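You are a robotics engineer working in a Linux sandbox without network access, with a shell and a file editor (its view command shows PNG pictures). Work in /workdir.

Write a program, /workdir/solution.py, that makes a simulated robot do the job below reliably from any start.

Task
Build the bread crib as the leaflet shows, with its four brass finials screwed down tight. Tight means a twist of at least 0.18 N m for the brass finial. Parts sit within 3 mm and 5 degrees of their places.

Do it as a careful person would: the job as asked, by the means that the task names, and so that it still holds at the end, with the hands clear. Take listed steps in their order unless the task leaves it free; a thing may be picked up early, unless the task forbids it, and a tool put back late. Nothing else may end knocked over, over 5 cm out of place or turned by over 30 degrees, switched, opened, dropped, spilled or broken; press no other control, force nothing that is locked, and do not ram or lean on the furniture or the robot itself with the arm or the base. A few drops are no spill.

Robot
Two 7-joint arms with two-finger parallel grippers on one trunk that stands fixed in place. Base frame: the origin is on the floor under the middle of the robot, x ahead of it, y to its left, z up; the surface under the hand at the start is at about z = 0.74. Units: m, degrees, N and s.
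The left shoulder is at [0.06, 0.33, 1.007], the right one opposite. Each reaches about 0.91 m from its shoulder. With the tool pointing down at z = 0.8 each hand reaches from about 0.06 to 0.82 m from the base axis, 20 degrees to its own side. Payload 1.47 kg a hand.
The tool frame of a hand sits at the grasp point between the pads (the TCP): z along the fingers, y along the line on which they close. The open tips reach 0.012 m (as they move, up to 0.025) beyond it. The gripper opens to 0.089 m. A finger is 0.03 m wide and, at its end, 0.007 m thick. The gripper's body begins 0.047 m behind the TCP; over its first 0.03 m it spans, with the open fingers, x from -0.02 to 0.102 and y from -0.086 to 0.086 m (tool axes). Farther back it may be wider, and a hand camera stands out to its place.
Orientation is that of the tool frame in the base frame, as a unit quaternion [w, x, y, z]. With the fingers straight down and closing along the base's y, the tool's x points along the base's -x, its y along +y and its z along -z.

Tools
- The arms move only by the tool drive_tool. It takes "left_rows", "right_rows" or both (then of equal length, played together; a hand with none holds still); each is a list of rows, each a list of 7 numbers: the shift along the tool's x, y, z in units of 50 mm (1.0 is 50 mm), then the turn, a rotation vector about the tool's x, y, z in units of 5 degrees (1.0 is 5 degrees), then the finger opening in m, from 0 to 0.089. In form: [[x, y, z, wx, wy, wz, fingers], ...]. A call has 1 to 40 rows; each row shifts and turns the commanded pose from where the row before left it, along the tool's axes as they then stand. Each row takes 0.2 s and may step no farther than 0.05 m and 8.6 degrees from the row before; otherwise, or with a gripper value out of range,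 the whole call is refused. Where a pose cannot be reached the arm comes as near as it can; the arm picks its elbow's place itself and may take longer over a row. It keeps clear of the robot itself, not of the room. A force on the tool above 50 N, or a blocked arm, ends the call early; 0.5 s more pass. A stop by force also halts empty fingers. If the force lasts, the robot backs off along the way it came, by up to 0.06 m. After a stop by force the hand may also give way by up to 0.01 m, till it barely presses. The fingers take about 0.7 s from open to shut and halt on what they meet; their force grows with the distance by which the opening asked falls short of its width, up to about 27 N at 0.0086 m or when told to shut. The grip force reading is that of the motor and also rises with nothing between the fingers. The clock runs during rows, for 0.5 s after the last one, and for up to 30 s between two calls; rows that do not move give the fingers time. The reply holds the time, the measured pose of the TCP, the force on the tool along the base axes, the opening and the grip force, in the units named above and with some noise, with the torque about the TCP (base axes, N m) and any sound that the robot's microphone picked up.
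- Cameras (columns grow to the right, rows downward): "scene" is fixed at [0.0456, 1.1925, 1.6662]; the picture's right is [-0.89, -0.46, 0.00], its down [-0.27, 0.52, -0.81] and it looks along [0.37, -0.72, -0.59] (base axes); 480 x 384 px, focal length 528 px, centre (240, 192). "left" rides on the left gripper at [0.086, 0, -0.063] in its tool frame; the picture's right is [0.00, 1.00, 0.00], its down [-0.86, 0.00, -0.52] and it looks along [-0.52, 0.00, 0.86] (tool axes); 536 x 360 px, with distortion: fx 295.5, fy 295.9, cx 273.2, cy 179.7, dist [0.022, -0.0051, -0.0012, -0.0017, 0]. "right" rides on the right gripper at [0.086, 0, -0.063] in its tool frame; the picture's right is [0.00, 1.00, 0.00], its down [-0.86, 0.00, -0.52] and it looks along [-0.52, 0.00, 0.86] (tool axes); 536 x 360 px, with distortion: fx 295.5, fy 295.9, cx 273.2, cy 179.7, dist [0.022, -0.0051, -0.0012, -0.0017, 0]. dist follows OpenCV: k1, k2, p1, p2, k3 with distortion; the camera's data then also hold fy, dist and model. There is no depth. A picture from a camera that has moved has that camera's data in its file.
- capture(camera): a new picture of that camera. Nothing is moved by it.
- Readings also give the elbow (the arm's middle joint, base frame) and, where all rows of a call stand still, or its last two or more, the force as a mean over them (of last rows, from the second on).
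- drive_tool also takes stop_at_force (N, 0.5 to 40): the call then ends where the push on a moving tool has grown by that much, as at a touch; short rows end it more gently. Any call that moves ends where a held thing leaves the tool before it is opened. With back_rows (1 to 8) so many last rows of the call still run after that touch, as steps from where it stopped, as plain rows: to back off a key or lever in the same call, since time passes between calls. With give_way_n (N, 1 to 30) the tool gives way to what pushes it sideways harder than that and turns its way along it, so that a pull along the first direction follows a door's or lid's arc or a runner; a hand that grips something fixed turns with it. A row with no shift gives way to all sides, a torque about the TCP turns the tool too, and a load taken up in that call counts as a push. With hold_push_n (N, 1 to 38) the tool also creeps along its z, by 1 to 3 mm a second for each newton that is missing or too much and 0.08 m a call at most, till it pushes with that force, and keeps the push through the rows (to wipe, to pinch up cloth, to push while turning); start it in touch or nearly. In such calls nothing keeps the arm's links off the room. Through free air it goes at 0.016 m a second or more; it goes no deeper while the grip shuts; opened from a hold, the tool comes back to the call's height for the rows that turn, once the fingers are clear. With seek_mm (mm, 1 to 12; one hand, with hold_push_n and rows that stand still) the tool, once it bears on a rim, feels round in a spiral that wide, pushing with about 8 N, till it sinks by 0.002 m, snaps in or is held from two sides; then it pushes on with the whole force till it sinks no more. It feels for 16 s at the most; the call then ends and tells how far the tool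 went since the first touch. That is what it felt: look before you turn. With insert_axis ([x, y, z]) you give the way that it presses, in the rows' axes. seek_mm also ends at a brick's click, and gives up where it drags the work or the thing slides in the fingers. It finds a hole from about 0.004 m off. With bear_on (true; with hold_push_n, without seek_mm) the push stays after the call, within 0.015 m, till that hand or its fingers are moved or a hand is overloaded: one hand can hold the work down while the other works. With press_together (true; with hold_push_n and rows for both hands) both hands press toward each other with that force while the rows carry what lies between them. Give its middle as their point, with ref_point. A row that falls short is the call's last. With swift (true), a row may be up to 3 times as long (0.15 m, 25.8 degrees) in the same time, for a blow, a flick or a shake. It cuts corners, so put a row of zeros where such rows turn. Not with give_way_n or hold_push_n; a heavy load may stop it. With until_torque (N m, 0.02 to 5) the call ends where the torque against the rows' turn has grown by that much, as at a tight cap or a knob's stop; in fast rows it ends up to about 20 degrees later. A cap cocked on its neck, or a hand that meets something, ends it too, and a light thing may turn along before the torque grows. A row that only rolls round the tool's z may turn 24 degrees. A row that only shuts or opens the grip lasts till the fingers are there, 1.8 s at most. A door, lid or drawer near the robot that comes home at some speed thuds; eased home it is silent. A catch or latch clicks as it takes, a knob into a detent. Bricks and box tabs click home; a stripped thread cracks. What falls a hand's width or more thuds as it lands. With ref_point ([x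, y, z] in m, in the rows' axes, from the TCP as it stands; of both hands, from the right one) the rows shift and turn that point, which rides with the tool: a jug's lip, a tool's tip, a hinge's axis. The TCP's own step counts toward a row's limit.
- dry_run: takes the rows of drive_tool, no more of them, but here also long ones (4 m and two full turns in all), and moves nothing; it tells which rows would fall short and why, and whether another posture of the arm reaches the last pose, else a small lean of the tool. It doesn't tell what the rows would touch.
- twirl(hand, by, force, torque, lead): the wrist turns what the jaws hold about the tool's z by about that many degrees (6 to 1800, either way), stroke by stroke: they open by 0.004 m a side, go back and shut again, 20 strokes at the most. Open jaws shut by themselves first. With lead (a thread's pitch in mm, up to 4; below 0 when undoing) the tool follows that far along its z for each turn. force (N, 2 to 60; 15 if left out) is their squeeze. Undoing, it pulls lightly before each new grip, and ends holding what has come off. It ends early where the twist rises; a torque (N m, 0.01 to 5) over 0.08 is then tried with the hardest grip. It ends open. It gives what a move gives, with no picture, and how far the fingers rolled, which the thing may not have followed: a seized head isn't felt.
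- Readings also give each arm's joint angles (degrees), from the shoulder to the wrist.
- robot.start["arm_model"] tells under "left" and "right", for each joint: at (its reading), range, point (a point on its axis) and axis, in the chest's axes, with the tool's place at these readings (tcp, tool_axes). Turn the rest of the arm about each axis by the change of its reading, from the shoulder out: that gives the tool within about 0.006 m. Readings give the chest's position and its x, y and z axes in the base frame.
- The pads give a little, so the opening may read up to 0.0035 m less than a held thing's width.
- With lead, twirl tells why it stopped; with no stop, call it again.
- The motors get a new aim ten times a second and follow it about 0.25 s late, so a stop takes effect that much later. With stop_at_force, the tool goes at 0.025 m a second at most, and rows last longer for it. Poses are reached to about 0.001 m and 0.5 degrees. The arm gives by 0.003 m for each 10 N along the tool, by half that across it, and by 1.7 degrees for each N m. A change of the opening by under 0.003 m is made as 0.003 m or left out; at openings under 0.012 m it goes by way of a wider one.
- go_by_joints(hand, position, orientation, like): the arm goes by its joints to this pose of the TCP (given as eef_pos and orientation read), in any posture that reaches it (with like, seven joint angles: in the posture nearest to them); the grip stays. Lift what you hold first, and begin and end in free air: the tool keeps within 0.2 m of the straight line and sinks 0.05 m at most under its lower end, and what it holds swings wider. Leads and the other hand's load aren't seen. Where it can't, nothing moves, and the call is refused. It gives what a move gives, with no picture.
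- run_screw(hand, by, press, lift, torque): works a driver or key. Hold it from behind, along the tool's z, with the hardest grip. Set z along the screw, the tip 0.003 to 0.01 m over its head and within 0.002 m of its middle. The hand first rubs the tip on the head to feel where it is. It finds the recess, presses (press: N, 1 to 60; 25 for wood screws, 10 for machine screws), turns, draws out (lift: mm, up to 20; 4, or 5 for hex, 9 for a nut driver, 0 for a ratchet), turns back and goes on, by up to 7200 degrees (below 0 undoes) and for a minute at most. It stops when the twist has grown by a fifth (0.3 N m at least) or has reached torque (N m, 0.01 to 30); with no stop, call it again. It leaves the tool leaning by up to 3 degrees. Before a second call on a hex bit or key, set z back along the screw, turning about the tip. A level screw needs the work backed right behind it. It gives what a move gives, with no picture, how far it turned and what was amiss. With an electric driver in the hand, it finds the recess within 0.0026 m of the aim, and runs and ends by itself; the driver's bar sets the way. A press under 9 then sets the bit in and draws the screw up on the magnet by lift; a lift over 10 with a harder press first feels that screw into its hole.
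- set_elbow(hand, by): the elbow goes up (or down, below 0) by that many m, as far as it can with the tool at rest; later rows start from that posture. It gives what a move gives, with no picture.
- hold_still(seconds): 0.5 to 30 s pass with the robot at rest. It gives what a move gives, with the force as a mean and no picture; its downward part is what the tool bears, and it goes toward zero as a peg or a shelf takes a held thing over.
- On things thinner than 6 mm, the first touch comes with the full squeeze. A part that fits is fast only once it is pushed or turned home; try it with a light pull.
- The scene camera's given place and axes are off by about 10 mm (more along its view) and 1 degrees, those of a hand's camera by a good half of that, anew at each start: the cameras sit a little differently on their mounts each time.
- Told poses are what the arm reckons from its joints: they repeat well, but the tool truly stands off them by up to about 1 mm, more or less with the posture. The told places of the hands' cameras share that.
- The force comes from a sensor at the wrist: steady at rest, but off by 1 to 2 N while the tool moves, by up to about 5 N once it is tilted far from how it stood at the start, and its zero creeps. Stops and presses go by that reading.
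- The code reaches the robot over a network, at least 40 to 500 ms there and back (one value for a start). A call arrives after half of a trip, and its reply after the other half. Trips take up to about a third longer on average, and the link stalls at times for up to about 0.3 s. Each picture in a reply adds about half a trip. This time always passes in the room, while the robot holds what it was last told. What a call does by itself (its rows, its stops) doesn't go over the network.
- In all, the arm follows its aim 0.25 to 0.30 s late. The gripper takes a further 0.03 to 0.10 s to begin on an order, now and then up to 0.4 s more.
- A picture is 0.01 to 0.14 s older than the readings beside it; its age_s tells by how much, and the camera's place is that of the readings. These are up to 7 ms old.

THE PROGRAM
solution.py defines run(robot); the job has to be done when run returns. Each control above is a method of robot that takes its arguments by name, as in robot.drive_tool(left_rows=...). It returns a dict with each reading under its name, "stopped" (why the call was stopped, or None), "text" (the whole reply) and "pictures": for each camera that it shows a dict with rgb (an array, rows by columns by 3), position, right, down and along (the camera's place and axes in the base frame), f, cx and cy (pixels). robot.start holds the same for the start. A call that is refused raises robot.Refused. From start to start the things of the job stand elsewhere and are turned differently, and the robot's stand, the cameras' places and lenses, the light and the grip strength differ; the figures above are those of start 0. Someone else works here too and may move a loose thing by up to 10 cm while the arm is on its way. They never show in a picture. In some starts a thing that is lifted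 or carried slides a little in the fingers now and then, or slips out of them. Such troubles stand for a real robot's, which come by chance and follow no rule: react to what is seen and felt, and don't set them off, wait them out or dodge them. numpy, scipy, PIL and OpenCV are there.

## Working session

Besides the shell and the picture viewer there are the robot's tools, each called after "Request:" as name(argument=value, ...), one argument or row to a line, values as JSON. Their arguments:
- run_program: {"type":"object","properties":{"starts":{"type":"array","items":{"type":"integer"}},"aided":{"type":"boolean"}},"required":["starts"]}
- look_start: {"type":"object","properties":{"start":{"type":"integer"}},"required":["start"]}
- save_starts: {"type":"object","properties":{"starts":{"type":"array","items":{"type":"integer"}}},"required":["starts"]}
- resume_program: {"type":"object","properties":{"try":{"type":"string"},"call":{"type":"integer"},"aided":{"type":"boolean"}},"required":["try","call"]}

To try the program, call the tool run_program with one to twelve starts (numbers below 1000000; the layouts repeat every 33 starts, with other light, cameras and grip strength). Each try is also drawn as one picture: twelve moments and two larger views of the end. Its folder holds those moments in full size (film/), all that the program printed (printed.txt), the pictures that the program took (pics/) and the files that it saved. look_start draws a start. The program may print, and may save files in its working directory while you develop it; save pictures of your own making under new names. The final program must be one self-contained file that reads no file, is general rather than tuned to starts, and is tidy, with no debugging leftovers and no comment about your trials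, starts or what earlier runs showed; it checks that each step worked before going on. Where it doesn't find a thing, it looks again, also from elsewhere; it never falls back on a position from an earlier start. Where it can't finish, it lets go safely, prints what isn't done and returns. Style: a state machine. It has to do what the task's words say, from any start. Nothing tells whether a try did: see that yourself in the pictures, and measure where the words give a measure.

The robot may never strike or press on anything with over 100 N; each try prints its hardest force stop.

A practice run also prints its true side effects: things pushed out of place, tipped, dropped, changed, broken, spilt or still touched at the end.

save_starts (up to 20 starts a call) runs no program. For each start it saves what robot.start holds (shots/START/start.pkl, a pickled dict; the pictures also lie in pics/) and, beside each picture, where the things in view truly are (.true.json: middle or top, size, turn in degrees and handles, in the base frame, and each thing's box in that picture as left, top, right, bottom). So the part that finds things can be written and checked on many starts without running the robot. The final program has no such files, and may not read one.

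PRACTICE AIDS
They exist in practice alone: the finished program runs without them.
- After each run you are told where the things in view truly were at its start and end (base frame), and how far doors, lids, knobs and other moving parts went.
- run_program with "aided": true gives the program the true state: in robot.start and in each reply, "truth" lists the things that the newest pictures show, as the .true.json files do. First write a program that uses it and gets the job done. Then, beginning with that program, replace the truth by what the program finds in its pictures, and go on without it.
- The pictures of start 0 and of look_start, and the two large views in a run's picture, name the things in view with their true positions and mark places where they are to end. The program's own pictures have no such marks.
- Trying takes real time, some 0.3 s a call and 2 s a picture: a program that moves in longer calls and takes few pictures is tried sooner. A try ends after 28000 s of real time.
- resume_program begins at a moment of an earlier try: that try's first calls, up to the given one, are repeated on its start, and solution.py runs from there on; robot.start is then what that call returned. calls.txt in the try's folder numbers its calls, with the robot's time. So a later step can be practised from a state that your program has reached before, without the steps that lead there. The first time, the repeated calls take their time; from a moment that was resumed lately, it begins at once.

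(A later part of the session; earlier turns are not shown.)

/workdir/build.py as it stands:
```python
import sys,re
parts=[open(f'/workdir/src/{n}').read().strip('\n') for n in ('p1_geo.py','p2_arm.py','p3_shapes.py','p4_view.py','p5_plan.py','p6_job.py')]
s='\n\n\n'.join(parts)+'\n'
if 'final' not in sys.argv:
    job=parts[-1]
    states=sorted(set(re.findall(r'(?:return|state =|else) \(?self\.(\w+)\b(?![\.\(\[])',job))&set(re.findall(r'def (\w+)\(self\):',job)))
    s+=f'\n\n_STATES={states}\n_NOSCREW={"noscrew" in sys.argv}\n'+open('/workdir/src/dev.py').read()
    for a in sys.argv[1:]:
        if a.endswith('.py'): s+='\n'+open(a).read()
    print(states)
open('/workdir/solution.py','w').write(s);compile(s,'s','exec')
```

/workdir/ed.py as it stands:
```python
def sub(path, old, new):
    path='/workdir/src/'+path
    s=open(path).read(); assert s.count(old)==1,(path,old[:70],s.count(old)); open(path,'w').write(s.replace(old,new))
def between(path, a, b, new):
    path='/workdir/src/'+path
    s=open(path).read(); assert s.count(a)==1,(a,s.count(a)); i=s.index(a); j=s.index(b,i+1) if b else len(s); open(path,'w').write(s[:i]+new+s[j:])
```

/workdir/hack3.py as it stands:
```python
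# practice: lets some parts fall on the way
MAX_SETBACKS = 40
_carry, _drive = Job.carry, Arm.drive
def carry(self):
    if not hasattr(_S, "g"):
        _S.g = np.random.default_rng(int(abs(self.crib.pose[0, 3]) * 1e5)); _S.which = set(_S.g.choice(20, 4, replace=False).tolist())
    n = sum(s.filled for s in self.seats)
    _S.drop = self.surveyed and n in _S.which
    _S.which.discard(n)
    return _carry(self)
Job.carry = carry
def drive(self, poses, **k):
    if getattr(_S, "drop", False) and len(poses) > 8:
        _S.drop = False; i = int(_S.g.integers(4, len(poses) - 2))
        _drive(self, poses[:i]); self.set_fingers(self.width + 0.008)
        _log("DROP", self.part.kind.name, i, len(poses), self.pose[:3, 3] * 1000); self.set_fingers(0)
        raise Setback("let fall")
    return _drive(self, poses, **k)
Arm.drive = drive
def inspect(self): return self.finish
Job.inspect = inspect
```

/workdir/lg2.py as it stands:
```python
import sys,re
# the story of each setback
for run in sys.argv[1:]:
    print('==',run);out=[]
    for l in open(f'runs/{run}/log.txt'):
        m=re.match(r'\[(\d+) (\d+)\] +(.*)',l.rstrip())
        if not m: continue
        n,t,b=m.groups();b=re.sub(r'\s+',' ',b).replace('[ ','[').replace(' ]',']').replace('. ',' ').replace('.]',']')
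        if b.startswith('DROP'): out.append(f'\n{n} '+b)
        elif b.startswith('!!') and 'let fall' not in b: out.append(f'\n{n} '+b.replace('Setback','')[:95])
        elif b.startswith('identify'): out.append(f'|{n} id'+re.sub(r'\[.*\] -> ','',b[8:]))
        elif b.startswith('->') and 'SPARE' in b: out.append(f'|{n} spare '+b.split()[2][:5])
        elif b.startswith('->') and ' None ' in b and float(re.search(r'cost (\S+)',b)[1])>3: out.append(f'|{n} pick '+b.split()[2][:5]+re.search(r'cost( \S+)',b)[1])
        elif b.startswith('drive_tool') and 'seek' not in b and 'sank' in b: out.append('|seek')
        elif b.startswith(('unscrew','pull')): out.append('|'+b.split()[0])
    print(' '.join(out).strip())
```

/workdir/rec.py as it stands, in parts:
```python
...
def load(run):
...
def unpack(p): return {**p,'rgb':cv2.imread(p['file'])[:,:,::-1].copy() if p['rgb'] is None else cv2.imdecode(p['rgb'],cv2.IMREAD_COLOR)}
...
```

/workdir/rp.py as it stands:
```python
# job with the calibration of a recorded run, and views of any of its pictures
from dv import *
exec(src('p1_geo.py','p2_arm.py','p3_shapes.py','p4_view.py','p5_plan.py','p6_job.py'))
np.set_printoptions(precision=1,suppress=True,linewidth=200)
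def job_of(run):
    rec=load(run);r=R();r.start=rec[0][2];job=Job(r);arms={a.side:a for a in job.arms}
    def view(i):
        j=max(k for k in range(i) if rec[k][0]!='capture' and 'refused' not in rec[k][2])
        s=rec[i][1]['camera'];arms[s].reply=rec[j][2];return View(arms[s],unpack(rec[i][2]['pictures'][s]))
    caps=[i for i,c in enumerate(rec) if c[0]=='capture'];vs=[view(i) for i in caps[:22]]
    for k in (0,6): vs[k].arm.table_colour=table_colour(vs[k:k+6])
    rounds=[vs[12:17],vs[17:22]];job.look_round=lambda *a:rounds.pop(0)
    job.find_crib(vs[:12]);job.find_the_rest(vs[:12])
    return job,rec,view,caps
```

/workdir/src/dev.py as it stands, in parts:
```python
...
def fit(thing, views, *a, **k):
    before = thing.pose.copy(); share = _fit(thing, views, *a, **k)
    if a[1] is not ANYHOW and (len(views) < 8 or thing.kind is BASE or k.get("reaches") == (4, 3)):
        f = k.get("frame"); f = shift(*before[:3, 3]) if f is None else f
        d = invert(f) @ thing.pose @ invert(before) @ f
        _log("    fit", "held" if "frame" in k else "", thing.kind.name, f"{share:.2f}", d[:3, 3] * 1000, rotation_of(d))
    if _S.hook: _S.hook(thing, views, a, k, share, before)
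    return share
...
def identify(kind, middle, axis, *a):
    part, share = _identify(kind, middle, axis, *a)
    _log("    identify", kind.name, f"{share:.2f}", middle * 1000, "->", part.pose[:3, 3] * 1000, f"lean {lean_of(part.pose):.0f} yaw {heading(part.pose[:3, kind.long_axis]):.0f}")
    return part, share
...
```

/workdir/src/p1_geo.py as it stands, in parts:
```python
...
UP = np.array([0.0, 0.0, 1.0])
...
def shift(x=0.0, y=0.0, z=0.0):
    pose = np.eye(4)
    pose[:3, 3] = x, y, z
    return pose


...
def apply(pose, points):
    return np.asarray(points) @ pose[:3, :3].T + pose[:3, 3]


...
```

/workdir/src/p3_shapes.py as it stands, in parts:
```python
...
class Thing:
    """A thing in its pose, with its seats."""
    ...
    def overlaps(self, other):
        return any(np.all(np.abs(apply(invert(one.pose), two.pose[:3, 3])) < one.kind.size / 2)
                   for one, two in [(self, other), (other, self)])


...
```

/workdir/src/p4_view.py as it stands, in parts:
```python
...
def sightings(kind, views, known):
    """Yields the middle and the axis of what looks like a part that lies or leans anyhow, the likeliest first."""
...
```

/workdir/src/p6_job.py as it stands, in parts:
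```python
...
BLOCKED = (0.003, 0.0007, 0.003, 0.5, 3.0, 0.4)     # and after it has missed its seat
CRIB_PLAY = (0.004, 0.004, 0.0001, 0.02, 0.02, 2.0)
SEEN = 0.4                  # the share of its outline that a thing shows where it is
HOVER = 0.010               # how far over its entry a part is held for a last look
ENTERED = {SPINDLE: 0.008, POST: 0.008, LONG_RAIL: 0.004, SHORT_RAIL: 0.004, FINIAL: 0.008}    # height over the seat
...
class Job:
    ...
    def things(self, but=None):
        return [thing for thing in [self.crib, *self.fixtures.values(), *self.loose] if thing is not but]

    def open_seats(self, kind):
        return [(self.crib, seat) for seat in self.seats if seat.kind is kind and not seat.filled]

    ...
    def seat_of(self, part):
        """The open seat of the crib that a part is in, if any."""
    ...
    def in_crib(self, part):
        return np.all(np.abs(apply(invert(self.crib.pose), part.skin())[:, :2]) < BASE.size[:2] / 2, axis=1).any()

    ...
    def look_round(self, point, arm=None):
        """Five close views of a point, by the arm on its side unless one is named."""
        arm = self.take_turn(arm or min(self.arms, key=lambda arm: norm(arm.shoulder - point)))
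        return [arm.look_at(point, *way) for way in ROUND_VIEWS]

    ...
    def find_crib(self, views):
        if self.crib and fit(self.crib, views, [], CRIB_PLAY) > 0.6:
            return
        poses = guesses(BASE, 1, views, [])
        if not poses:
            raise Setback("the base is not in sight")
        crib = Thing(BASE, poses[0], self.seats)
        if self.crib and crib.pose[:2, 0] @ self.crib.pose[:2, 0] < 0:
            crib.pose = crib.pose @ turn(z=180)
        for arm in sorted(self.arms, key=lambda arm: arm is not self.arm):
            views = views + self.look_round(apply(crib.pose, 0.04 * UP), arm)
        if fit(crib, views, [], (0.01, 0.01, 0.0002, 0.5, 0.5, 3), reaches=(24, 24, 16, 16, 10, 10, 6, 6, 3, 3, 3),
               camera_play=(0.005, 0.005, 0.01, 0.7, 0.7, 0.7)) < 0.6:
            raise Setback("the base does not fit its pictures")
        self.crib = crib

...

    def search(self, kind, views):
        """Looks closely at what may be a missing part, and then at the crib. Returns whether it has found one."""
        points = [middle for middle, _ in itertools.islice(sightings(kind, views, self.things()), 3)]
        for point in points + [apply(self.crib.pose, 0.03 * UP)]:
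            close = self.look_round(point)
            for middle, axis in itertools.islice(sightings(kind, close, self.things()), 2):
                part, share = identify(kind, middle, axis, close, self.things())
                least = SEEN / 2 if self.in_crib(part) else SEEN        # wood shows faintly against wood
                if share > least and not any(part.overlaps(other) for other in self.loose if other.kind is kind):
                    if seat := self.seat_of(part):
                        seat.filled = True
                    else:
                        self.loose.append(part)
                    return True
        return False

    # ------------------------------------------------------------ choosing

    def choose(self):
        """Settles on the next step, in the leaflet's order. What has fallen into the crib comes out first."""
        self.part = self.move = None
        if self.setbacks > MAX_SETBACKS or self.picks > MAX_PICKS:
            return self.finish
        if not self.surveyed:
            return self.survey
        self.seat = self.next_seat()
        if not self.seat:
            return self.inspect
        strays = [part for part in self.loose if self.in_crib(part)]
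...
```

```bash
cd /workdir && python - <<'E'
import glob,re
for d in sorted(glob.glob('runs/0[23]*/log.txt')):
    L=open(d).read().split('\n')
    for i,l in enumerate(L):
        if (m:=re.search(r'identify (.*?) (0\.[23]\d) .*-> (.*)',l)):
            xy=[float(x) for x in re.findall(r'-?\d+\.?\d*',m[3])[:2]]
            if xy[1]<-400: continue
            nxt=next((x for x in L[i:] if '!!' in x or '] carry' in x),'')
            print(d[5:-8],m[1],m[2],m[3],'=>',nxt[:80])
E
```

```text
027_start10 spindle 0.38 [525.1 113.4 769.9] lean 90 yaw -118 => [290 767] carry left w 0.0120
027_start10 spindle 0.37 [525.4 113.8 769.9] lean 90 yaw -117 => [290 767] carry left w 0.0120
027_start10 spindle 0.39 [525.4 113.3 769.9] lean 90 yaw -117 => [393 1027] carry left w 0.0120
027_start10 spindle 0.38 [525.3 113.2 769.9] lean 90 yaw -117 => [393 1027] carry left w 0.0120
027_start10 spindle 0.37 [525.5 113.7 769.9] lean 90 yaw -117 => [393 1027] carry left w 0.0120
027_start10 spindle 0.27 [525.5 112.  770. ] lean 90 yaw -119 => [516 1422] !! choose Setback('no spindle is in sight')
027_start10 spindle 0.34 [525.8 114.4 770. ] lean 90 yaw -118 => [516 1422] !! choose Setback('no spindle is in sight')
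027_start10 spindle 0.33 [525.6 113.7 769.9] lean 90 yaw -118 => [596 1624] !! choose Setback('no spindle is in sight')
027_start10 spindle 0.33 [525.9 114.3 769.9] lean 90 yaw -118 => [596 1624] !! choose Setback('no spindle is in sight')
027_start10 spindle 0.32 [526.2 114.1 770. ] lean 90 yaw -118 => [596 1624] !! choose Setback('no spindle is in sight')
027_start10 spindle 0.30 [525.3 112.  769.9] lean 90 yaw -118 => [673 1823] !! choose Setback('no spindle is in sight')
027_start10 spindle 0.32 [525.4 113.3 769.9] lean 90 yaw -117 => [673 1823] !! choose Setback('no spindle is in sight')
027_start10 spindle 0.34 [525.7 113.9 770. ] lean 90 yaw -117 => [754 2024] !! choose Setback('no spindle is in sight')
027_start10 spindle 0.36 [525.6 113.8 769.9] lean 90 yaw -118 => [754 2024] !! choose Setback('no spindle is in sight')
027_start10 spindle 0.33 [525.9 114.4 769.9] lean 90 yaw -118 => [839 2226] !! choose Setback('no spindle is in sight')
027_start10 spindle 0.33 [525.4 112.6 769.9] lean 90 yaw -118 => [839 2226] !! choose Setback('no spindle is in sight')
027_start10 spindle 0.31 [526.3 113.6 770. ] lean 90 yaw -117 => [839 2226] !! choose Setback('no spindle is in sight')
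027_start10 spindle 0.36 [525.7 113.7 769.9] lean 90 yaw -118 => [839 2226] !! choose Setback('no spindle is in sight')
027_start10 spindle 0.34 [525.6 113.5 769.9] lean 90 yaw -118 => [917 2426] !! choose Setback('no spindle is in sight')
027_start10 spindle 0.35 [525.8 114.1 770. ] lean 90 yaw -118 => [917 2426] !! choose Setback('no spindle is in sight')
027_start10 spindle 0.30 [525.7 114.1 769.9] lean 90 yaw -118 => [994 2627] !! choose Setback('no spindle is in sight')
027_start10 spindle 0.34 [525.7 114.3 770. ] lean 90 yaw -117 => [994 2627] !! choose Setback('no spindle is in sight')
027_start10 spindle 0.29 [525.6 114.2 769.9] lean 90 yaw -118 => [1076 2831] !! choose Setback('no spindle is in sight')
027_start10 spindle 0.30 [526.3 114.4 769.9] lean 90 yaw -118 => [1076 2831] !! choose Setback('no spindle is in sight')
027_start10 spindle 0.32 [525.9 113.9 769.9] lean 90 yaw -117 => [1076 2831] !! choose Setback('no spindle is in sight')
027_start10 spindle 0.35 [525.8 113.5 769.9] lean 90 yaw -118 => [1151 3026] !! choose Setback('no spindle is in sight')
027_start10 spindle 0.34 [525.6 114.5 770. ] lean 90 yaw -117 => [1151 3026] !! choose Setback('no spindle is in sight')
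028_start34 long rail 0.32 [558.3 -33.4 834. ] lean 34 yaw -85 => [327 892] !! approach Setback('the long rail is not where it was')
030_start63 short rail 0.20 [ 513.5 -170.6  826.5] lean 75 yaw -136 => [1113 3653] carry right w 0.0241
030_start63 short rail 0.28 [ 552.9 -210.3  815.2] lean 116 yaw -179 => [1113 3653] carry right w 0.0241
031_start75 short rail 0.23 [657.1  59.8 829.2] lean 72 yaw -165 => [704 2790] carry right w 0.0240
031_start75 long rail 0.24 [656.6  -3.  815.1] lean 149 yaw 88 => [855 3186] !! grasp Setback('the long rail is stuck in the crib')
031_start75 short rail 0.25 [594.2 110.6 836. ] lean 118 yaw -173 => [855 3186] !! grasp Setback('the long rail is stuck in the crib')
```

```bash
cd /workdir && cat > e.py <<'E'
from ed import *
between('p6_job.py','    def search(self, kind, views):','    # ------------------------------------------------------------ choosing','''    def search(self, kind, views):
        """Looks for a missing part in its seats, then closely at what may be it, and last at the crib.
        Returns whether it has found one."""
        for host, seat in self.open_seats(kind):
            part = Thing(kind, host.pose @ seat.pose @ shift(z=0.004))
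            if fit(part, views, self.things(), SEAT_PLAY, reaches=(6, 4, 3, 3)) > 0.5 and self.admit(part):
                return True
        points = [middle for middle, _ in itertools.islice(sightings(kind, views, self.things()), 3)]
        for point in points + [apply(self.crib.pose, 0.03 * UP)]:
            close = self.look_round(point)
            for middle, axis in itertools.islice(sightings(kind, close, self.things()), 2):
                part, share = identify(kind, middle, axis, close, self.things())
                least = 0.7 * SEEN if self.in_crib(part) else SEEN      # wood shows faintly against wood
                if share > least and self.admit(part):
                    return True
        return False

    def admit(self, part):
        """Takes note of a part that has turned up. Returns whether it is a new one."""
        if any(part.overlaps(other) for other in self.loose if other.kind is part.kind):
            return False
        if seat := self.seat_of(part):
            seat.filled = True
        else:
            self.loose.append(part)
        return True

''')
sub('p6_job.py','''CRIB_PLAY = (0.004, 0.004, 0.0001, 0.02, 0.02, 2.0)
''','''CRIB_PLAY = (0.004, 0.004, 0.0001, 0.02, 0.02, 2.0)
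SEAT_PLAY = (0.001, 0.001, 0.006, 3.0, 3.0, 1.0)
''')
sub('p6_job.py','camera_play=(0.005, 0.005, 0.01, 0.7, 0.7, 0.7)) < 0.6:','camera_play=(0.005, 0.005, 0.01, 0.7, 0.7, 0.7)) < (SEEN if self.crib else 0.6):')
E
python e.py; sed -i 's/MAX_SETBACKS = 40/MAX_SETBACKS = 18/' hack3.py; python build.py noscrew hack3.py
```

```text
['align', 'approach', 'begin', 'carry', 'choose', 'engage', 'finish', 'grasp', 'insert', 'inspect', 'press', 'pull', 'recover', 'regrip', 'release', 'retry', 'screw', 'shove', 'survey', 'tighten', 'undo', 'unscrew']
```

Request:
run_program(
  starts=[78,83,84,92,96,110],
)

```text
start 78: the program ran to its end; ended at 1571 s after 592 calls; force stops 0; side effects: none; picture: runs/032_start78/film.png
truly, at the start (base frame, m): crib base middle [0.482, -0.002, 0.807], turned -19.0 degrees; ash spindle middle [0.564, 0.299, 0.804], turned -90.0 degrees; ash spindle middle [0.564, 0.253, 0.804], turned -90.0 degrees; ash spindle middle [0.564, 0.207, 0.804], turned -90.0 degrees; ash spindle middle [0.564, 0.161, 0.804], turned -90.0 degrees; ash spindle middle [0.616, 0.299, 0.804], turned -90.0 degrees; ash spindle middle [0.616, 0.253, 0.804], turned -90.0 degrees; ash spindle middle [0.616, 0.207, 0.804], turned -90.0 degrees; ash spindle middle [0.616, 0.161, 0.804], turned -90.0 degrees; turned post middle [0.672, -0.397, 0.782], turned -68.0 degrees; turned post middle [0.727, -0.209, 0.782], turned -82.0 degrees; turned post middle [0.484, -0.209, 0.782], turned 18.0 degrees; turned post middle [0.485, -0.275, 0.782], turned -169.0 degrees; long rail middle [0.69, 0.152, 0.748], turned 80.0 degrees; short rail middle [0.614, -0.27, 0.748], turned 43.0 degrees; long rail middle [0.758, 0.071, 0.748], turned -92.0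 degrees
truly, at the end (base frame, m): crib base middle [0.483, -0.002, 0.807], turned -19.0 degrees; ash spindle middle [0.515, -0.067, 0.804], turned -139.0 degrees; ash spindle middle [0.466, -0.051, 0.804], turned -139.0 degrees; ash spindle middle [0.499, 0.048, 0.804], turned -68.0 degrees; ash spindle middle [0.384, 0.031, 0.804], turned 161.0 degrees; ash spindle middle [0.548, 0.031, 0.804], turned -79.0 degrees; ash spindle middle [0.417, -0.034, 0.804], turned 100.0 degrees; ash spindle middle [0.45, 0.064, 0.804], turned -59.0 degrees; ash spindle middle [0.581, -0.035, 0.804], turned -153.0 degrees; turned post middle [0.368, -0.018, 0.806], turned 42.0 degrees; turned post middle [0.598, 0.014, 0.806], turned -51.0 degrees; turned post middle [0.564, -0.085, 0.806], turned 26.0 degrees; turned post middle [0.401, 0.081, 0.806], turned -56.0 degrees; long rail middle [0.499, 0.048, 0.856], turned 161.0 degrees; short rail middle [0.614, -0.27, 0.748], turned 43.0 degrees; long rail middle [0.532, -0.029, 0.772], turned -34.0 degrees
carry: let fall
choose: no long rail is in sight
choose: no long rail is in sight
choose: no long rail is in sight
choose: no long rail is in sight
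choose: no long rail is in sight
Not done: 1 x long rail not seen in its place, 2 x short rail not seen in its place, 4 x finial not seen in its place
real 1697 cpu 269 sim 1571.4

start 83: the program ran to its end; ended at 2464 s after 926 calls; force stops 0; side effects: none; picture: runs/032_start83/film.png
truly, at the start (base frame, m): crib base middle [0.497, 0.051, 0.807], turned 101.0 degrees; ash spindle middle [0.614, 0.349, 0.804], turned -90.0 degrees; ash spindle middle [0.614, 0.303, 0.804], turned -90.0 degrees; ash spindle middle [0.614, 0.257, 0.804], turned -90.0 degrees; ash spindle middle [0.614, 0.211, 0.804], turned -90.0 degrees; ash spindle middle [0.666, 0.349, 0.804], turned -90.0 degrees; ash spindle middle [0.666, 0.303, 0.804], turned -90.0 degrees; ash spindle middle [0.666, 0.257, 0.804], turned -90.0 degrees; ash spindle middle [0.666, 0.211, 0.804], turned -90.0 degrees; turned post middle [0.551, -0.245, 0.782], turned -62.0 degrees; turned post middle [0.868, -0.268, 0.782], turned -15.0 degrees; turned post middle [0.497, -0.298, 0.782], turned -102.0 degrees; turned post middle [0.789, -0.282, 0.782], turned -76.0 degrees; long rail middle [0.764, 0.189, 0.748], turned -91.0 degrees; short rail middle [0.642, -0.19, 0.748], turned -78.0 degrees; long rail middle [0.828, 0.141, 0.748], turned -86.0 degrees
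truly, at the end (base frame, m): crib base middle [0.493, 0.053, 0.807], turned 100.0 degrees; ash spindle middle [0.554, 0.011, 0.804], turned 152.0 degrees; ash spindle middle [0.442, 0.044, 0.804], turned 170.0 degrees; ash spindle middle [0.512, -0.049, 0.804], turned -108.0 degrees; ash spindle middle [0.535, 0.113, 0.804], turned -20.0 degrees; ash spindle middle [0.452, -0.008, 0.804], turned 104.0 degrees; ash spindle middle [0.475, 0.155, 0.804], turned -65.0 degrees; ash spindle middle [0.433, 0.095, 0.804], turned 161.0 degrees; ash spindle middle [0.544, 0.062, 0.804], turned -140.0 degrees; turned post middle [0.424, 0.146, 0.806], turned 81.0 degrees; turned post middle [0.461, -0.059, 0.806], turned -84.0 degrees; turned post middle [0.563, -0.04, 0.806], turned 98.0 degrees; turned post middle [0.526, 0.165, 0.806], turned 36.0 degrees; long rail middle [0.545, 0.062, 0.856], turned -80.0 degrees; short rail middle [0.512, -0.049, 0.856], turned -170.0 degrees; long rail middle [0.443, 0.044, 0.856], turned 100.0 degrees
carry: let fall
carry: let fall
carry: stopped in row 5 (right hand): the held thing left the tool; the commanded pose is now the measured one
carry: stopped in row 4 (left hand): the held thing left the tool; the commanded pose is now the measured one
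carry: stopped in row 4 (left hand): the held thing left the tool; the commanded pose is now the measured one
grasp: the fingers did not close on the long rail
carry: let fall
carry: let fall
shove: there is no way to bring a finial to its place
shove: there is no way to bring a finial to its place
shove: there is no way to bring a finial to its place
shove: there is no way to bring a finial to its place
shove: there is no way to bring a finial to its place
shove: there is no way to bring a finial to its place
Not done: 1 x finial not seen in its place
real 3073 cpu 502 sim 2463.8

start 84: the program ran to its end; ended at 1635 s after 559 calls; force stops 0; side effects: none; picture: runs/032_start84/film.png
truly, at the start (base frame, m): crib base middle [0.64, 0.014, 0.807], turned -90.0 degrees; ash spindle middle [0.614, 0.349, 0.804], turned -90.0 degrees; ash spindle middle [0.614, 0.303, 0.804], turned -90.0 degrees; ash spindle middle [0.614, 0.257, 0.804], turned -90.0 degrees; ash spindle middle [0.614, 0.211, 0.804], turned -90.0 degrees; ash spindle middle [0.666, 0.349, 0.804], turned -90.0 degrees; ash spindle middle [0.666, 0.303, 0.804], turned -90.0 degrees; ash spindle middle [0.666, 0.257, 0.804], turned -90.0 degrees; ash spindle middle [0.666, 0.211, 0.804], turned -90.0 degrees; turned post middle [0.69, -0.428, 0.782], turned 180.0 degrees; turned post middle [0.896, -0.311, 0.782], turned 94.0 degrees; turned post middle [0.679, -0.314, 0.782], turned -157.0 degrees; turned post middle [0.512, -0.458, 0.782], turned -76.0 degrees; long rail middle [0.76, 0.094, 0.748], turned 91.0 degrees; short rail middle [0.756, -0.206, 0.748], turned -120.0 degrees; long rail middle [0.815, 0.155, 0.748], turned -88.0 degrees
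truly, at the end (base frame, m): crib base middle [0.64, 0.014, 0.807], turned -90.0 degrees; ash spindle middle [0.64, 0.118, 0.804], turned 162.0 degrees; ash spindle middle [0.642, 0.306, 0.772], turned -14.0 degrees; ash spindle middle [0.692, 0.014, 0.804], turned -91.0 degrees; ash spindle middle [0.588, -0.038, 0.804], turned -133.0 degrees; ash spindle middle [0.692, 0.066, 0.804], turned -96.0 degrees; ash spindle middle [0.692, -0.038, 0.804], turned 164.0 degrees; ash spindle middle [0.588, 0.014, 0.804], turned -160.0 degrees; ash spindle middle [0.588, 0.066, 0.804], turned 9.0 degrees; turned post middle [0.69, -0.428, 0.782], turned 180.0 degrees; turned post middle [0.896, -0.311, 0.782], turned 94.0 degrees; turned post middle [0.679, -0.314, 0.782], turned -157.0 degrees; turned post middle [0.512, -0.458, 0.782], turned -76.0 degrees; long rail middle [0.76, 0.094, 0.748], turned 91.0 degrees; short rail middle [0.756, -0.206, 0.748], turned -120.0 degrees; long rail middle [0.815, 0.155, 0.748], turned -88.0 degrees
carry: let fall
carry: let fall
shove: there is no way to bring a spindle to its place
shove: there is no way to bring a spindle to its place
shove: there is no way to bring a spindle to its place
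shove: there is no way to bring a spindle to its place
shove: there is no way to bring a spindle to its place
shove: there is no way to bring a spindle to its place
shove: there is no way to bring a spindle to its place
shove: there is no way to bring a spindle to its place
shove: there is no way to bring a spindle to its place
Not done: 1 x spindle not seen in its place, 4 x post not seen in its place, 2 x long rail not seen in its place, 2 x short rail not seen in its place, 4 x finial not seen in its place
real 1664 cpu 296 sim 1635.0

start 92: the program ran to its end; ended at 2329 s after 775 calls; force stops 0; side effects: none; picture: runs/032_start92/film.png
truly, at the start (base frame, m): crib base middle [0.595, 0.0, 0.807], turned -90.0 degrees; ash spindle middle [0.564, 0.349, 0.804], turned -90.0 degrees; ash spindle middle [0.564, 0.303, 0.804], turned -90.0 degrees; ash spindle middle [0.564, 0.257, 0.804], turned -90.0 degrees; ash spindle middle [0.564, 0.211, 0.804], turned -90.0 degrees; ash spindle middle [0.616, 0.349, 0.804], turned -90.0 degrees; ash spindle middle [0.616, 0.303, 0.804], turned -90.0 degrees; ash spindle middle [0.616, 0.257, 0.804], turned -90.0 degrees; ash spindle middle [0.616, 0.211, 0.804], turned -90.0 degrees; turned post middle [0.458, 0.092, 0.782], turned -50.0 degrees; turned post middle [0.589, -0.29, 0.782], turned -18.0 degrees; turned post middle [0.843, -0.191, 0.782], turned 85.0 degrees; turned post middle [0.437, -0.104, 0.782], turned -136.0 degrees; long rail middle [0.71, 0.16, 0.748], turned -95.0 degrees; short rail middle [0.516, -0.211, 0.748], turned 175.0 degrees; long rail middle [0.775, 0.17, 0.748], turned -91.0 degrees
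truly, at the end (base frame, m): crib base middle [0.596, 0.0, 0.807], turned -90.0 degrees; ash spindle middle [0.648, -0.001, 0.804], turned -160.0 degrees; ash spindle middle [0.595, -0.104, 0.804], turned -121.0 degrees; ash spindle middle [0.543, -0.052, 0.804], turned -149.0 degrees; ash spindle middle [0.596, 0.103, 0.804], turned -50.0 degrees; ash spindle middle [0.647, -0.053, 0.804], turned 148.0 degrees; ash spindle middle [0.799, 0.133, 0.746], turned -179.0 degrees; ash spindle middle [0.543, 0.0, 0.804], turned -41.0 degrees; ash spindle middle [0.544, 0.052, 0.804], turned 8.0 degrees; turned post middle [0.458, 0.092, 0.782], turned -50.0 degrees; turned post middle [0.589, -0.29, 0.782], turned -18.0 degrees; turned post middle [0.843, -0.191, 0.782], turned 85.0 degrees; turned post middle [0.437, -0.104, 0.782], turned -136.0 degrees; long rail middle [0.71, 0.16, 0.748], turned -95.0 degrees; short rail middle [0.516, -0.211, 0.748], turned 175.0 degrees; long rail middle [0.817, 0.174, 0.748], turned -90.0 degrees
carry: let fall
carry: let fall
shove: there is no way to bring a spindle to its place
shove: there is no way to bring a spindle to its place
carry: there is no place for the spindle as it is held
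carry: let fall
shove: there is no way to bring a spindle to its place
shove: there is no way to bring a spindle to its place
shove: there is no way to bring a spindle to its place
Not done: 1 x spindle not seen in its place, 4 x post not seen in its place, 2 x long rail not seen in its place, 2 x short rail not seen in its place, 4 x finial not seen in its place
real 2577 cpu 659 sim 2329.1

start 96: the program ran to its end; ended at 1865 s after 675 calls; force stops 0; side effects: none; picture: runs/032_start96/film.png
truly, at the start (base frame, m): crib base middle [0.46, 0.166, 0.807], turned 173.0 degrees; ash spindle middle [0.564, 0.449, 0.804], turned -90.0 degrees; ash spindle middle [0.564, 0.403, 0.804], turned -90.0 degrees; ash spindle middle [0.564, 0.357, 0.804], turned -90.0 degrees; ash spindle middle [0.564, 0.311, 0.804], turned -90.0 degrees; ash spindle middle [0.616, 0.449, 0.804], turned -90.0 degrees; ash spindle middle [0.616, 0.403, 0.804], turned -90.0 degrees; ash spindle middle [0.616, 0.357, 0.804], turned -90.0 degrees; ash spindle middle [0.616, 0.311, 0.804], turned -90.0 degrees; turned post middle [0.532, 0.043, 0.782], turned 75.0 degrees; turned post middle [0.627, -0.183, 0.782], turned 179.0 degrees; turned post middle [0.538, -0.126, 0.782], turned -147.0 degrees; turned post middle [0.756, -0.029, 0.782], turned -108.0 degrees; long rail middle [0.704, 0.302, 0.748], turned -85.0 degrees; short rail middle [0.423, -0.078, 0.748], turned 114.0 degrees; long rail middle [0.772, 0.233, 0.748], turned -86.0 degrees
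truly, at the end (base frame, m): crib base middle [0.46, 0.167, 0.807], turned 173.0 degrees; ash spindle middle [0.505, 0.109, 0.804], turned 172.0 degrees; ash spindle middle [0.467, 0.219, 0.804], turned -173.0 degrees; ash spindle middle [0.563, 0.155, 0.804], turned 140.0 degrees; ash spindle middle [0.518, 0.212, 0.804], turned -127.0 degrees; ash spindle middle [0.454, 0.116, 0.804], turned 172.0 degrees; ash spindle middle [0.402, 0.122, 0.804], turned 50.0 degrees; ash spindle middle [0.415, 0.225, 0.804], turned -61.0 degrees; turned post middle [0.57, 0.206, 0.806], turned -175.0 degrees; turned post middle [0.363, 0.232, 0.806], turned -28.0 degrees; turned post middle [0.557, 0.103, 0.806], turned -163.0 degrees; turned post middle [0.351, 0.129, 0.806], turned 21.0 degrees; long rail middle [0.454, 0.116, 0.856], turned -7.0 degrees; short rail middle [0.564, 0.154, 0.856], turned 83.0 degrees; long rail middle [0.467, 0.219, 0.856], turned -7.0 degrees; short rail middle [0.357, 0.18, 0.856], turned -97.0 degrees
carry: let fall
carry: let fall
carry: let fall
carry: let fall
approach: the long rail is not where it was
grasp: the fingers did not close on the finial
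The crib is built and its finials are tight.
real 2565 cpu 362 sim 1864.9

start 110: the program ran to its end; ended at 2149 s after 691 calls; force stops 0; side effects: none; picture: runs/032_start110/film.png
truly, at the start (base frame, m): crib base middle [0.691, 0.011, 0.807], turned -90.0 degrees; ash spindle middle [0.664, 0.349, 0.804], turned -90.0 degrees; ash spindle middle [0.664, 0.303, 0.804], turned -90.0 degrees; ash spindle middle [0.664, 0.257, 0.804], turned -90.0 degrees; ash spindle middle [0.664, 0.211, 0.804], turned -90.0 degrees; ash spindle middle [0.716, 0.349, 0.804], turned -90.0 degrees; ash spindle middle [0.716, 0.303, 0.804], turned -90.0 degrees; ash spindle middle [0.716, 0.257, 0.804], turned -90.0 degrees; ash spindle middle [0.716, 0.211, 0.804], turned -90.0 degrees; turned post middle [0.842, -0.414, 0.782], turned -61.0 degrees; turned post middle [0.807, -0.073, 0.782], turned 14.0 degrees; turned post middle [0.716, -0.436, 0.782], turned -170.0 degrees; turned post middle [0.567, -0.09, 0.782], turned 113.0 degrees; long rail middle [0.808, 0.099, 0.748], turned -90.0 degrees; short rail middle [0.823, -0.211, 0.748], turned -55.0 degrees; long rail middle [0.65, 0.429, 0.748], turned 164.0 degrees
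truly, at the end (base frame, m): crib base middle [0.662, 0.01, 0.807], turned -92.0 degrees; ash spindle middle [0.608, -0.04, 0.804], turned 97.0 degrees; ash spindle middle [0.61, 0.012, 0.804], turned 148.0 degrees; ash spindle middle [0.715, 0.06, 0.804], turned 0.0 degrees; ash spindle middle [0.665, 0.114, 0.804], turned -124.0 degrees; ash spindle middle [0.658, -0.094, 0.804], turned -113.0 degrees; ash spindle middle [0.714, 0.009, 0.804], turned -102.0 degrees; ash spindle middle [0.712, -0.043, 0.804], turned -173.0 degrees; turned post middle [0.613, 0.116, 0.806], turned 9.0 degrees; turned post middle [0.71, -0.096, 0.806], turned 49.0 degrees; turned post middle [0.717, 0.112, 0.806], turned 23.0 degrees; turned post middle [0.607, -0.092, 0.806], turned 45.0 degrees; long rail middle [0.714, 0.009, 0.856], turned -92.0 degrees; short rail middle [0.665, 0.115, 0.856], turned -2.0 degrees; long rail middle [0.61, 0.012, 0.856], turned -92.0 degrees; short rail middle [0.659, -0.093, 0.856], turned 178.0 degrees
carry: let fall
carry: let fall
carry: let fall
carry: let fall
grasp: the fingers did not close on the finial
The crib is built and its finials are tight.
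real 2846 cpu 295 sim 2149.3
```

```bash
cd /workdir; python lg2.py 032_start78 032_start83 032_start84 032_start92 032_start96 032_start110 | cut -c1-420
```

```text
== 032_start78
239 DROP long rail 19 24 [519.3 -28.6 944.7] |278 id long rail -0.15 [571.3 -66.5 852.2] lean 87 yaw 156 |278 id long rail -1.96 [601.1 -77.2 788.1] lean 65 yaw 155 |288 id long rail -0.40 [605.3 -80 787.8] lean 59 yaw 150 |288 id long rail 0.12 [577.8 -71.7 854.7] lean 83 yaw 157 |301 id long rail -1.19 [589.9 -76 823.6] lean 66 yaw 164 |301 id long rail -2.55 [640.3 -98 761.6] lean 138 yaw 155 |314 id long rail -0.
314 !! choose ('no long rail is in sight') |355 id long rail -0.94 [585.6 -72.2 832.6] lean 114 yaw 161 |355 id long rail -1.94 [621.9 -90 781.1] lean 43 yaw 155 |366 id long rail -0.19 [575.9 -67.7 851.6] lean 115 yaw 159 |366 id long rail -2.43 [608.8 -82.6 786.1] lean 84 yaw 160 |378 id long rail -0.54 [582.7 -68.1 803] lean 82 yaw 157 |378 id long rail 0.17 [544.4 -52.4 838.7] lean 75 yaw 161 
378 !! choose ('no long rail is in sight') |417 id long rail -0.05 [571.8 -66.7 850.7] lean 75 yaw 162 |417 id long rail -1.47 [609.7 -84.6 797.2] lean 81 yaw 154 |428 id long rail -0.15 [575.1 -66.5 852.4] lean 113 yaw 161 |428 id long rail -2.63 [598 -75.2 787.4] lean 91 yaw 168 |440 id long rail -1.19 [607 -80.7 797.2] lean 42 yaw 147 |440 id long rail -0.10 [579.4 -61.3 854.1] lean 66 yaw 149 |452 id long rail -0
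452 !! choose ('no long rail is in sight') |489 id long rail -0.78 [592.2 -76.1 817.8] lean 81 yaw 154 |489 id long rail -0.42 [626.2 -91.5 773.4] lean 18 yaw 149 |500 id long rail -1.57 [590.8 -75.1 815.2] lean 66 yaw 166 |500 id long rail -2.06 [635.9 -95.9 764.8] lean 61 yaw 152 |513 id long rail -0.70 [593.2 -75.2 812.3] lean 44 yaw 153 |513 id long rail -0.99 [631.7 -94.9 770.1] lean 23 yaw 149 |527 id long rail
527 !! choose ('no long rail is in sight') |566 id long rail -0.29 [574.8 -63.8 848.1] lean 66 yaw 159 |566 id long rail -2.15 [602.3 -78.5 789] lean 66 yaw 158 |577 id long rail -0.07 [578.7 -73.3 851.7] lean 91 yaw 159 |577 id long rail -2.34 [612.4 -85.3 787.6] lean 85 yaw 159 |589 id long rail -0.47 [580.6 -67.1 801.9] lean 84 yaw 157 |589 id long rail -1.27 [638.7 -92.1 760.6] lean 85 yaw 152 
589 !! choose ('no long rail is in sight')
== 032_start83
126 DROP spindle 7 16 [644.7 278.6 1025.7] |165 id spindle 0.94 [645.7 278.2 823.1] lean 0 yaw -161 
185 DROP spindle 18 27 [520.6 142.3 1024.9] |225 id spindle 0.90 [599.3 153.8 758.3] lean 77 yaw -171 |232 spare spind |252 pick spind 3.6 
273 !! carry ('stopped in row 5 (right hand): the held thing left the tool; the commanded pose is n |312 id post 1.05 [459.6 -353.9 752.7] lean 90 yaw 56 |339 pick post 3.5 |352 pick post 3.6 |384 pick long 6.2 
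391 !! carry ('stopped in row 4 (left hand): the held thing left the tool; the commanded pose is no |429 id long rail 0.94 [834 140.1 747.7] lean 0 yaw 91 |429 pick long 6.2 
436 !! carry ('stopped in row 4 (left hand): the held thing left the tool; the commanded pose is no |474 id long rail 0.95 [840 140.5 747.7] lean 0 yaw 94 |474 pick long 7.5 
479 !! grasp ('the fingers did not close on the long rail') |521 id long rail 0.90 [782.6 217.4 747.9] lean 0 yaw 96 |521 pick long 3.2 
562 DROP short rail 11 24 [665.4 -78.9 938.6] |601 id short rail 0.97 [627.2 -75.1 747.8] lean 0 yaw 113 |601 pick short 3.2 |607 spare short 
680 DROP finial 4 20 [800.2 -372.4 905.6] |720 id finial 1.02 [994.2 -455.2 752.7] lean 90 yaw 156 
720 !! shove ('there is no way to bring a finial to its place') |763 id finial 1.02 [993.9 -455 752.7] lean 90 yaw 156 
763 !! shove ('there is no way to bring a finial to its place') |804 id finial 1.03 [994.2 -455.3 752.8] lean 90 yaw 156 
804 !! shove ('there is no way to bring a finial to its place') |843 id finial 1.04 [994.2 -455.2 752.8] lean 90 yaw 156 
843 !! shove ('there is no way to bring a finial to its place') |883 id finial 1.03 [994.2 -455.3 752.8] lean 90 yaw 156 
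883 !! shove ('there is no way to bring a finial to its place') |924 id finial 0.99 [994.2 -455 752.8] lean 90 yaw 156 
924 !! shove ('there is no way to bring a finial to its place')
== 032_start84
73 DROP spindle 24 33 [621.9 73.8 1023.5] |112 id spindle 1.02 [621 73 823.1] lean 0 yaw 109 
133 DROP spindle 10 28 [621.2 247 1026.7] |172 id spindle 0.92 [638.8 306.7 770.1] lean 90 yaw -104 |184 id spindle 0.87 [669.3 307 804.3] lean 6 yaw 44 
249 !! shove ('there is no way to bring a spindle to its place') |286 id spindle 1.02 [642.6 305.8 770.1] lean 90 yaw -104 
286 !! shove ('there is no way to bring a spindle to its place') |324 id spindle 1.04 [642.4 305.3 770.1] lean 90 yaw -104 
324 !! shove ('there is no way to bring a spindle to its place') |363 id spindle 1.04 [642.4 305.5 770.1] lean 90 yaw -104 
363 !! shove ('there is no way to bring a spindle to its place') |402 id spindle 1.02 [642.4 305.5 770.1] lean 90 yaw -104 
402 !! shove ('there is no way to bring a spindle to its place') |440 id spindle 1.02 [642.2 305.4 770.1] lean 90 yaw -104 
440 !! shove ('there is no way to bring a spindle to its place') |478 id spindle 1.02 [642.5 305.8 770.1] lean 90 yaw -104 
478 !! shove ('there is no way to bring a spindle to its place') |517 id spindle 1.04 [642.5 305.5 770.1] lean 90 yaw -104 
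517 !! shove ('there is no way to bring a spindle to its place') |556 id spindle 1.00 [642.5 305.6 770.1] lean 90 yaw -104 
556 !! shove ('there is no way to bring a spindle to its place')
== 032_start92
86 DROP spindle 13 17 [634.3 101.8 1025.6] |125 id spindle 0.94 [637 102.4 823] lean 0 yaw 39 
172 DROP spindle 10 26 [610.8 197.7 1024.3] |211 id spindle 0.75 [622 136.7 765.3] lean 70 yaw -83 
211 !! shove ('there is no way to bring a spindle to its place') |250 id spindle 0.75 [622 136.6 765.3] lean 70 yaw -83 
250 !! shove ('there is no way to bring a spindle to its place') |288 id spindle 0.77 [622.2 136.5 765.2] lean 69 yaw -83 |295 spare spind |304 pick spind 15.9 
310 !! carry ('there is no place for the spindle as it is held') |312 spare spind |355 id spindle 1.05 [404.4 219.7 746.1] lean 90 yaw 143 
388 DROP spindle 14 17 [650.8 81.1 1024] |428 id spindle 0.84 [753.5 102.2 746] lean 90 yaw 86 |428 pick spind 3.6 
444 !! shove ('there is no way to bring a spindle to its place') |484 id spindle 0.85 [753.6 102.1 746] lean 90 yaw 86 
484 !! shove ('there is no way to bring a spindle to its place') |525 id spindle 0.85 [753.6 102.1 746] lean 90 yaw 86 
525 !! shove ('there is no way to bring a spindle to its place') |565 id spindle 0.85 [753.6 102.1 746] lean 90 yaw 86 |607 id spindle 0.92 [754.8 128.6 746] lean 90 yaw -94 |649 id long rail 0.89 [788.6 168.9 748.2] lean 0 yaw 90 |660 id spindle 0.87 [770.7 114 746] lean 90 yaw 90 |703 id long rail 0.85 [799.4 168.9 748.2] lean 0 yaw 92 |714 id spindle 0.78 [784.3 110.7 746] lean 90 yaw -88 |757 id long rail 0.82 [8
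== 032_start96
98 DROP spindle 6 15 [564.3 403.3 1023.5] |137 id spindle 0.60 [567.5 407.4 804.5] lean 6 yaw 42 
183 DROP spindle 14 21 [525.3 245.6 1024.9] |224 id spindle 0.90 [526.2 247.1 799] lean 0 yaw -148 
287 DROP post 4 26 [626.3 -182.8 962] |326 id post 0.83 [627 -109.4 752.7] lean 90 yaw -90 |347 spare post |354 pick post 5.1 
378 DROP long rail 6 20 [703.2 302.7 933.1] |417 id long rail 0.88 [666.4 301.5 748.1] lean 180 yaw 93 |433 pick long 8.8 |441 spare long |449 pick long 6.5 
453 !! approach ('the long rail is not where it was') |491 id long rail 0.80 [438.2 -16.6 762.5] lean 174 yaw -139 |491 pick long 3.6 |499 spare long |506 pick long 6.6 
568 !! grasp ('the fingers did not close on the finial') |606 id finial 0.96 [454.4 -38.2 754] lean 0 yaw -110 |653 spare finia
== 032_start110
|pull |pull |pull |pull |pull 
222 DROP post 8 20 [710.4 -401.3 995.5] |264 id post 1.06 [726.8 -471.3 752.5] lean 90 yaw 104 
288 DROP post 18 29 [686.8 -129.2 993] |331 id post 0.85 [694.9 -156.2 763.7] lean 73 yaw 91 |331 pick post 5.4 
354 DROP post 4 11 [795.4 -78 960.7] |394 id post 1.03 [799.3 -75.4 781.9] lean 0 yaw 17 |394 pick post 3.7 |408 pick post 3.8 |414 spare post 
445 DROP long rail 10 21 [668.8 302.3 936.6] |484 id long rail 1.04 [665.2 301.6 773] lean 0 yaw 152 |484 pick long 4.2 |491 spare long |516 pick long 6.2 |551 pick short 3.7 |seek |pull 
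625 !! grasp ('the fingers did not close on the finial') |663 id finial 0.96 [571.4 251.5 754] lean 0 yaw 43 |670 spare finia
```

```bash
cd /workdir && ls runs/032_start78/film | head -20; python - <<'E'
from rp import *
ims=[]
for run,n in (('032_start78',278),('032_start83',720),('032_start84',286),('032_start92',211),('032_start92',484)):
    rec=load(run);caps=[i for i,c in enumerate(rec) if c[0]=='capture' and i<=n][-5:]
    ims+=[unpack(rec[i][2]['pictures'][rec[i][1]['camera']])['rgb'][:,:,::-1] for i in caps[1:4]]
cv2.imwrite('view/a.png',np.vstack([np.hstack(ims[i:i+3]) for i in range(0,len(ims),3)]))
E
```

```text
00_0s.png
01_45s.png
02_88s.png
03_174s.png
04_248s.png
05_358s.png
06_518s.png
07_715s.png
08_945s.png
09_1170s.png
10_1369s.png
11_1571s.png
```

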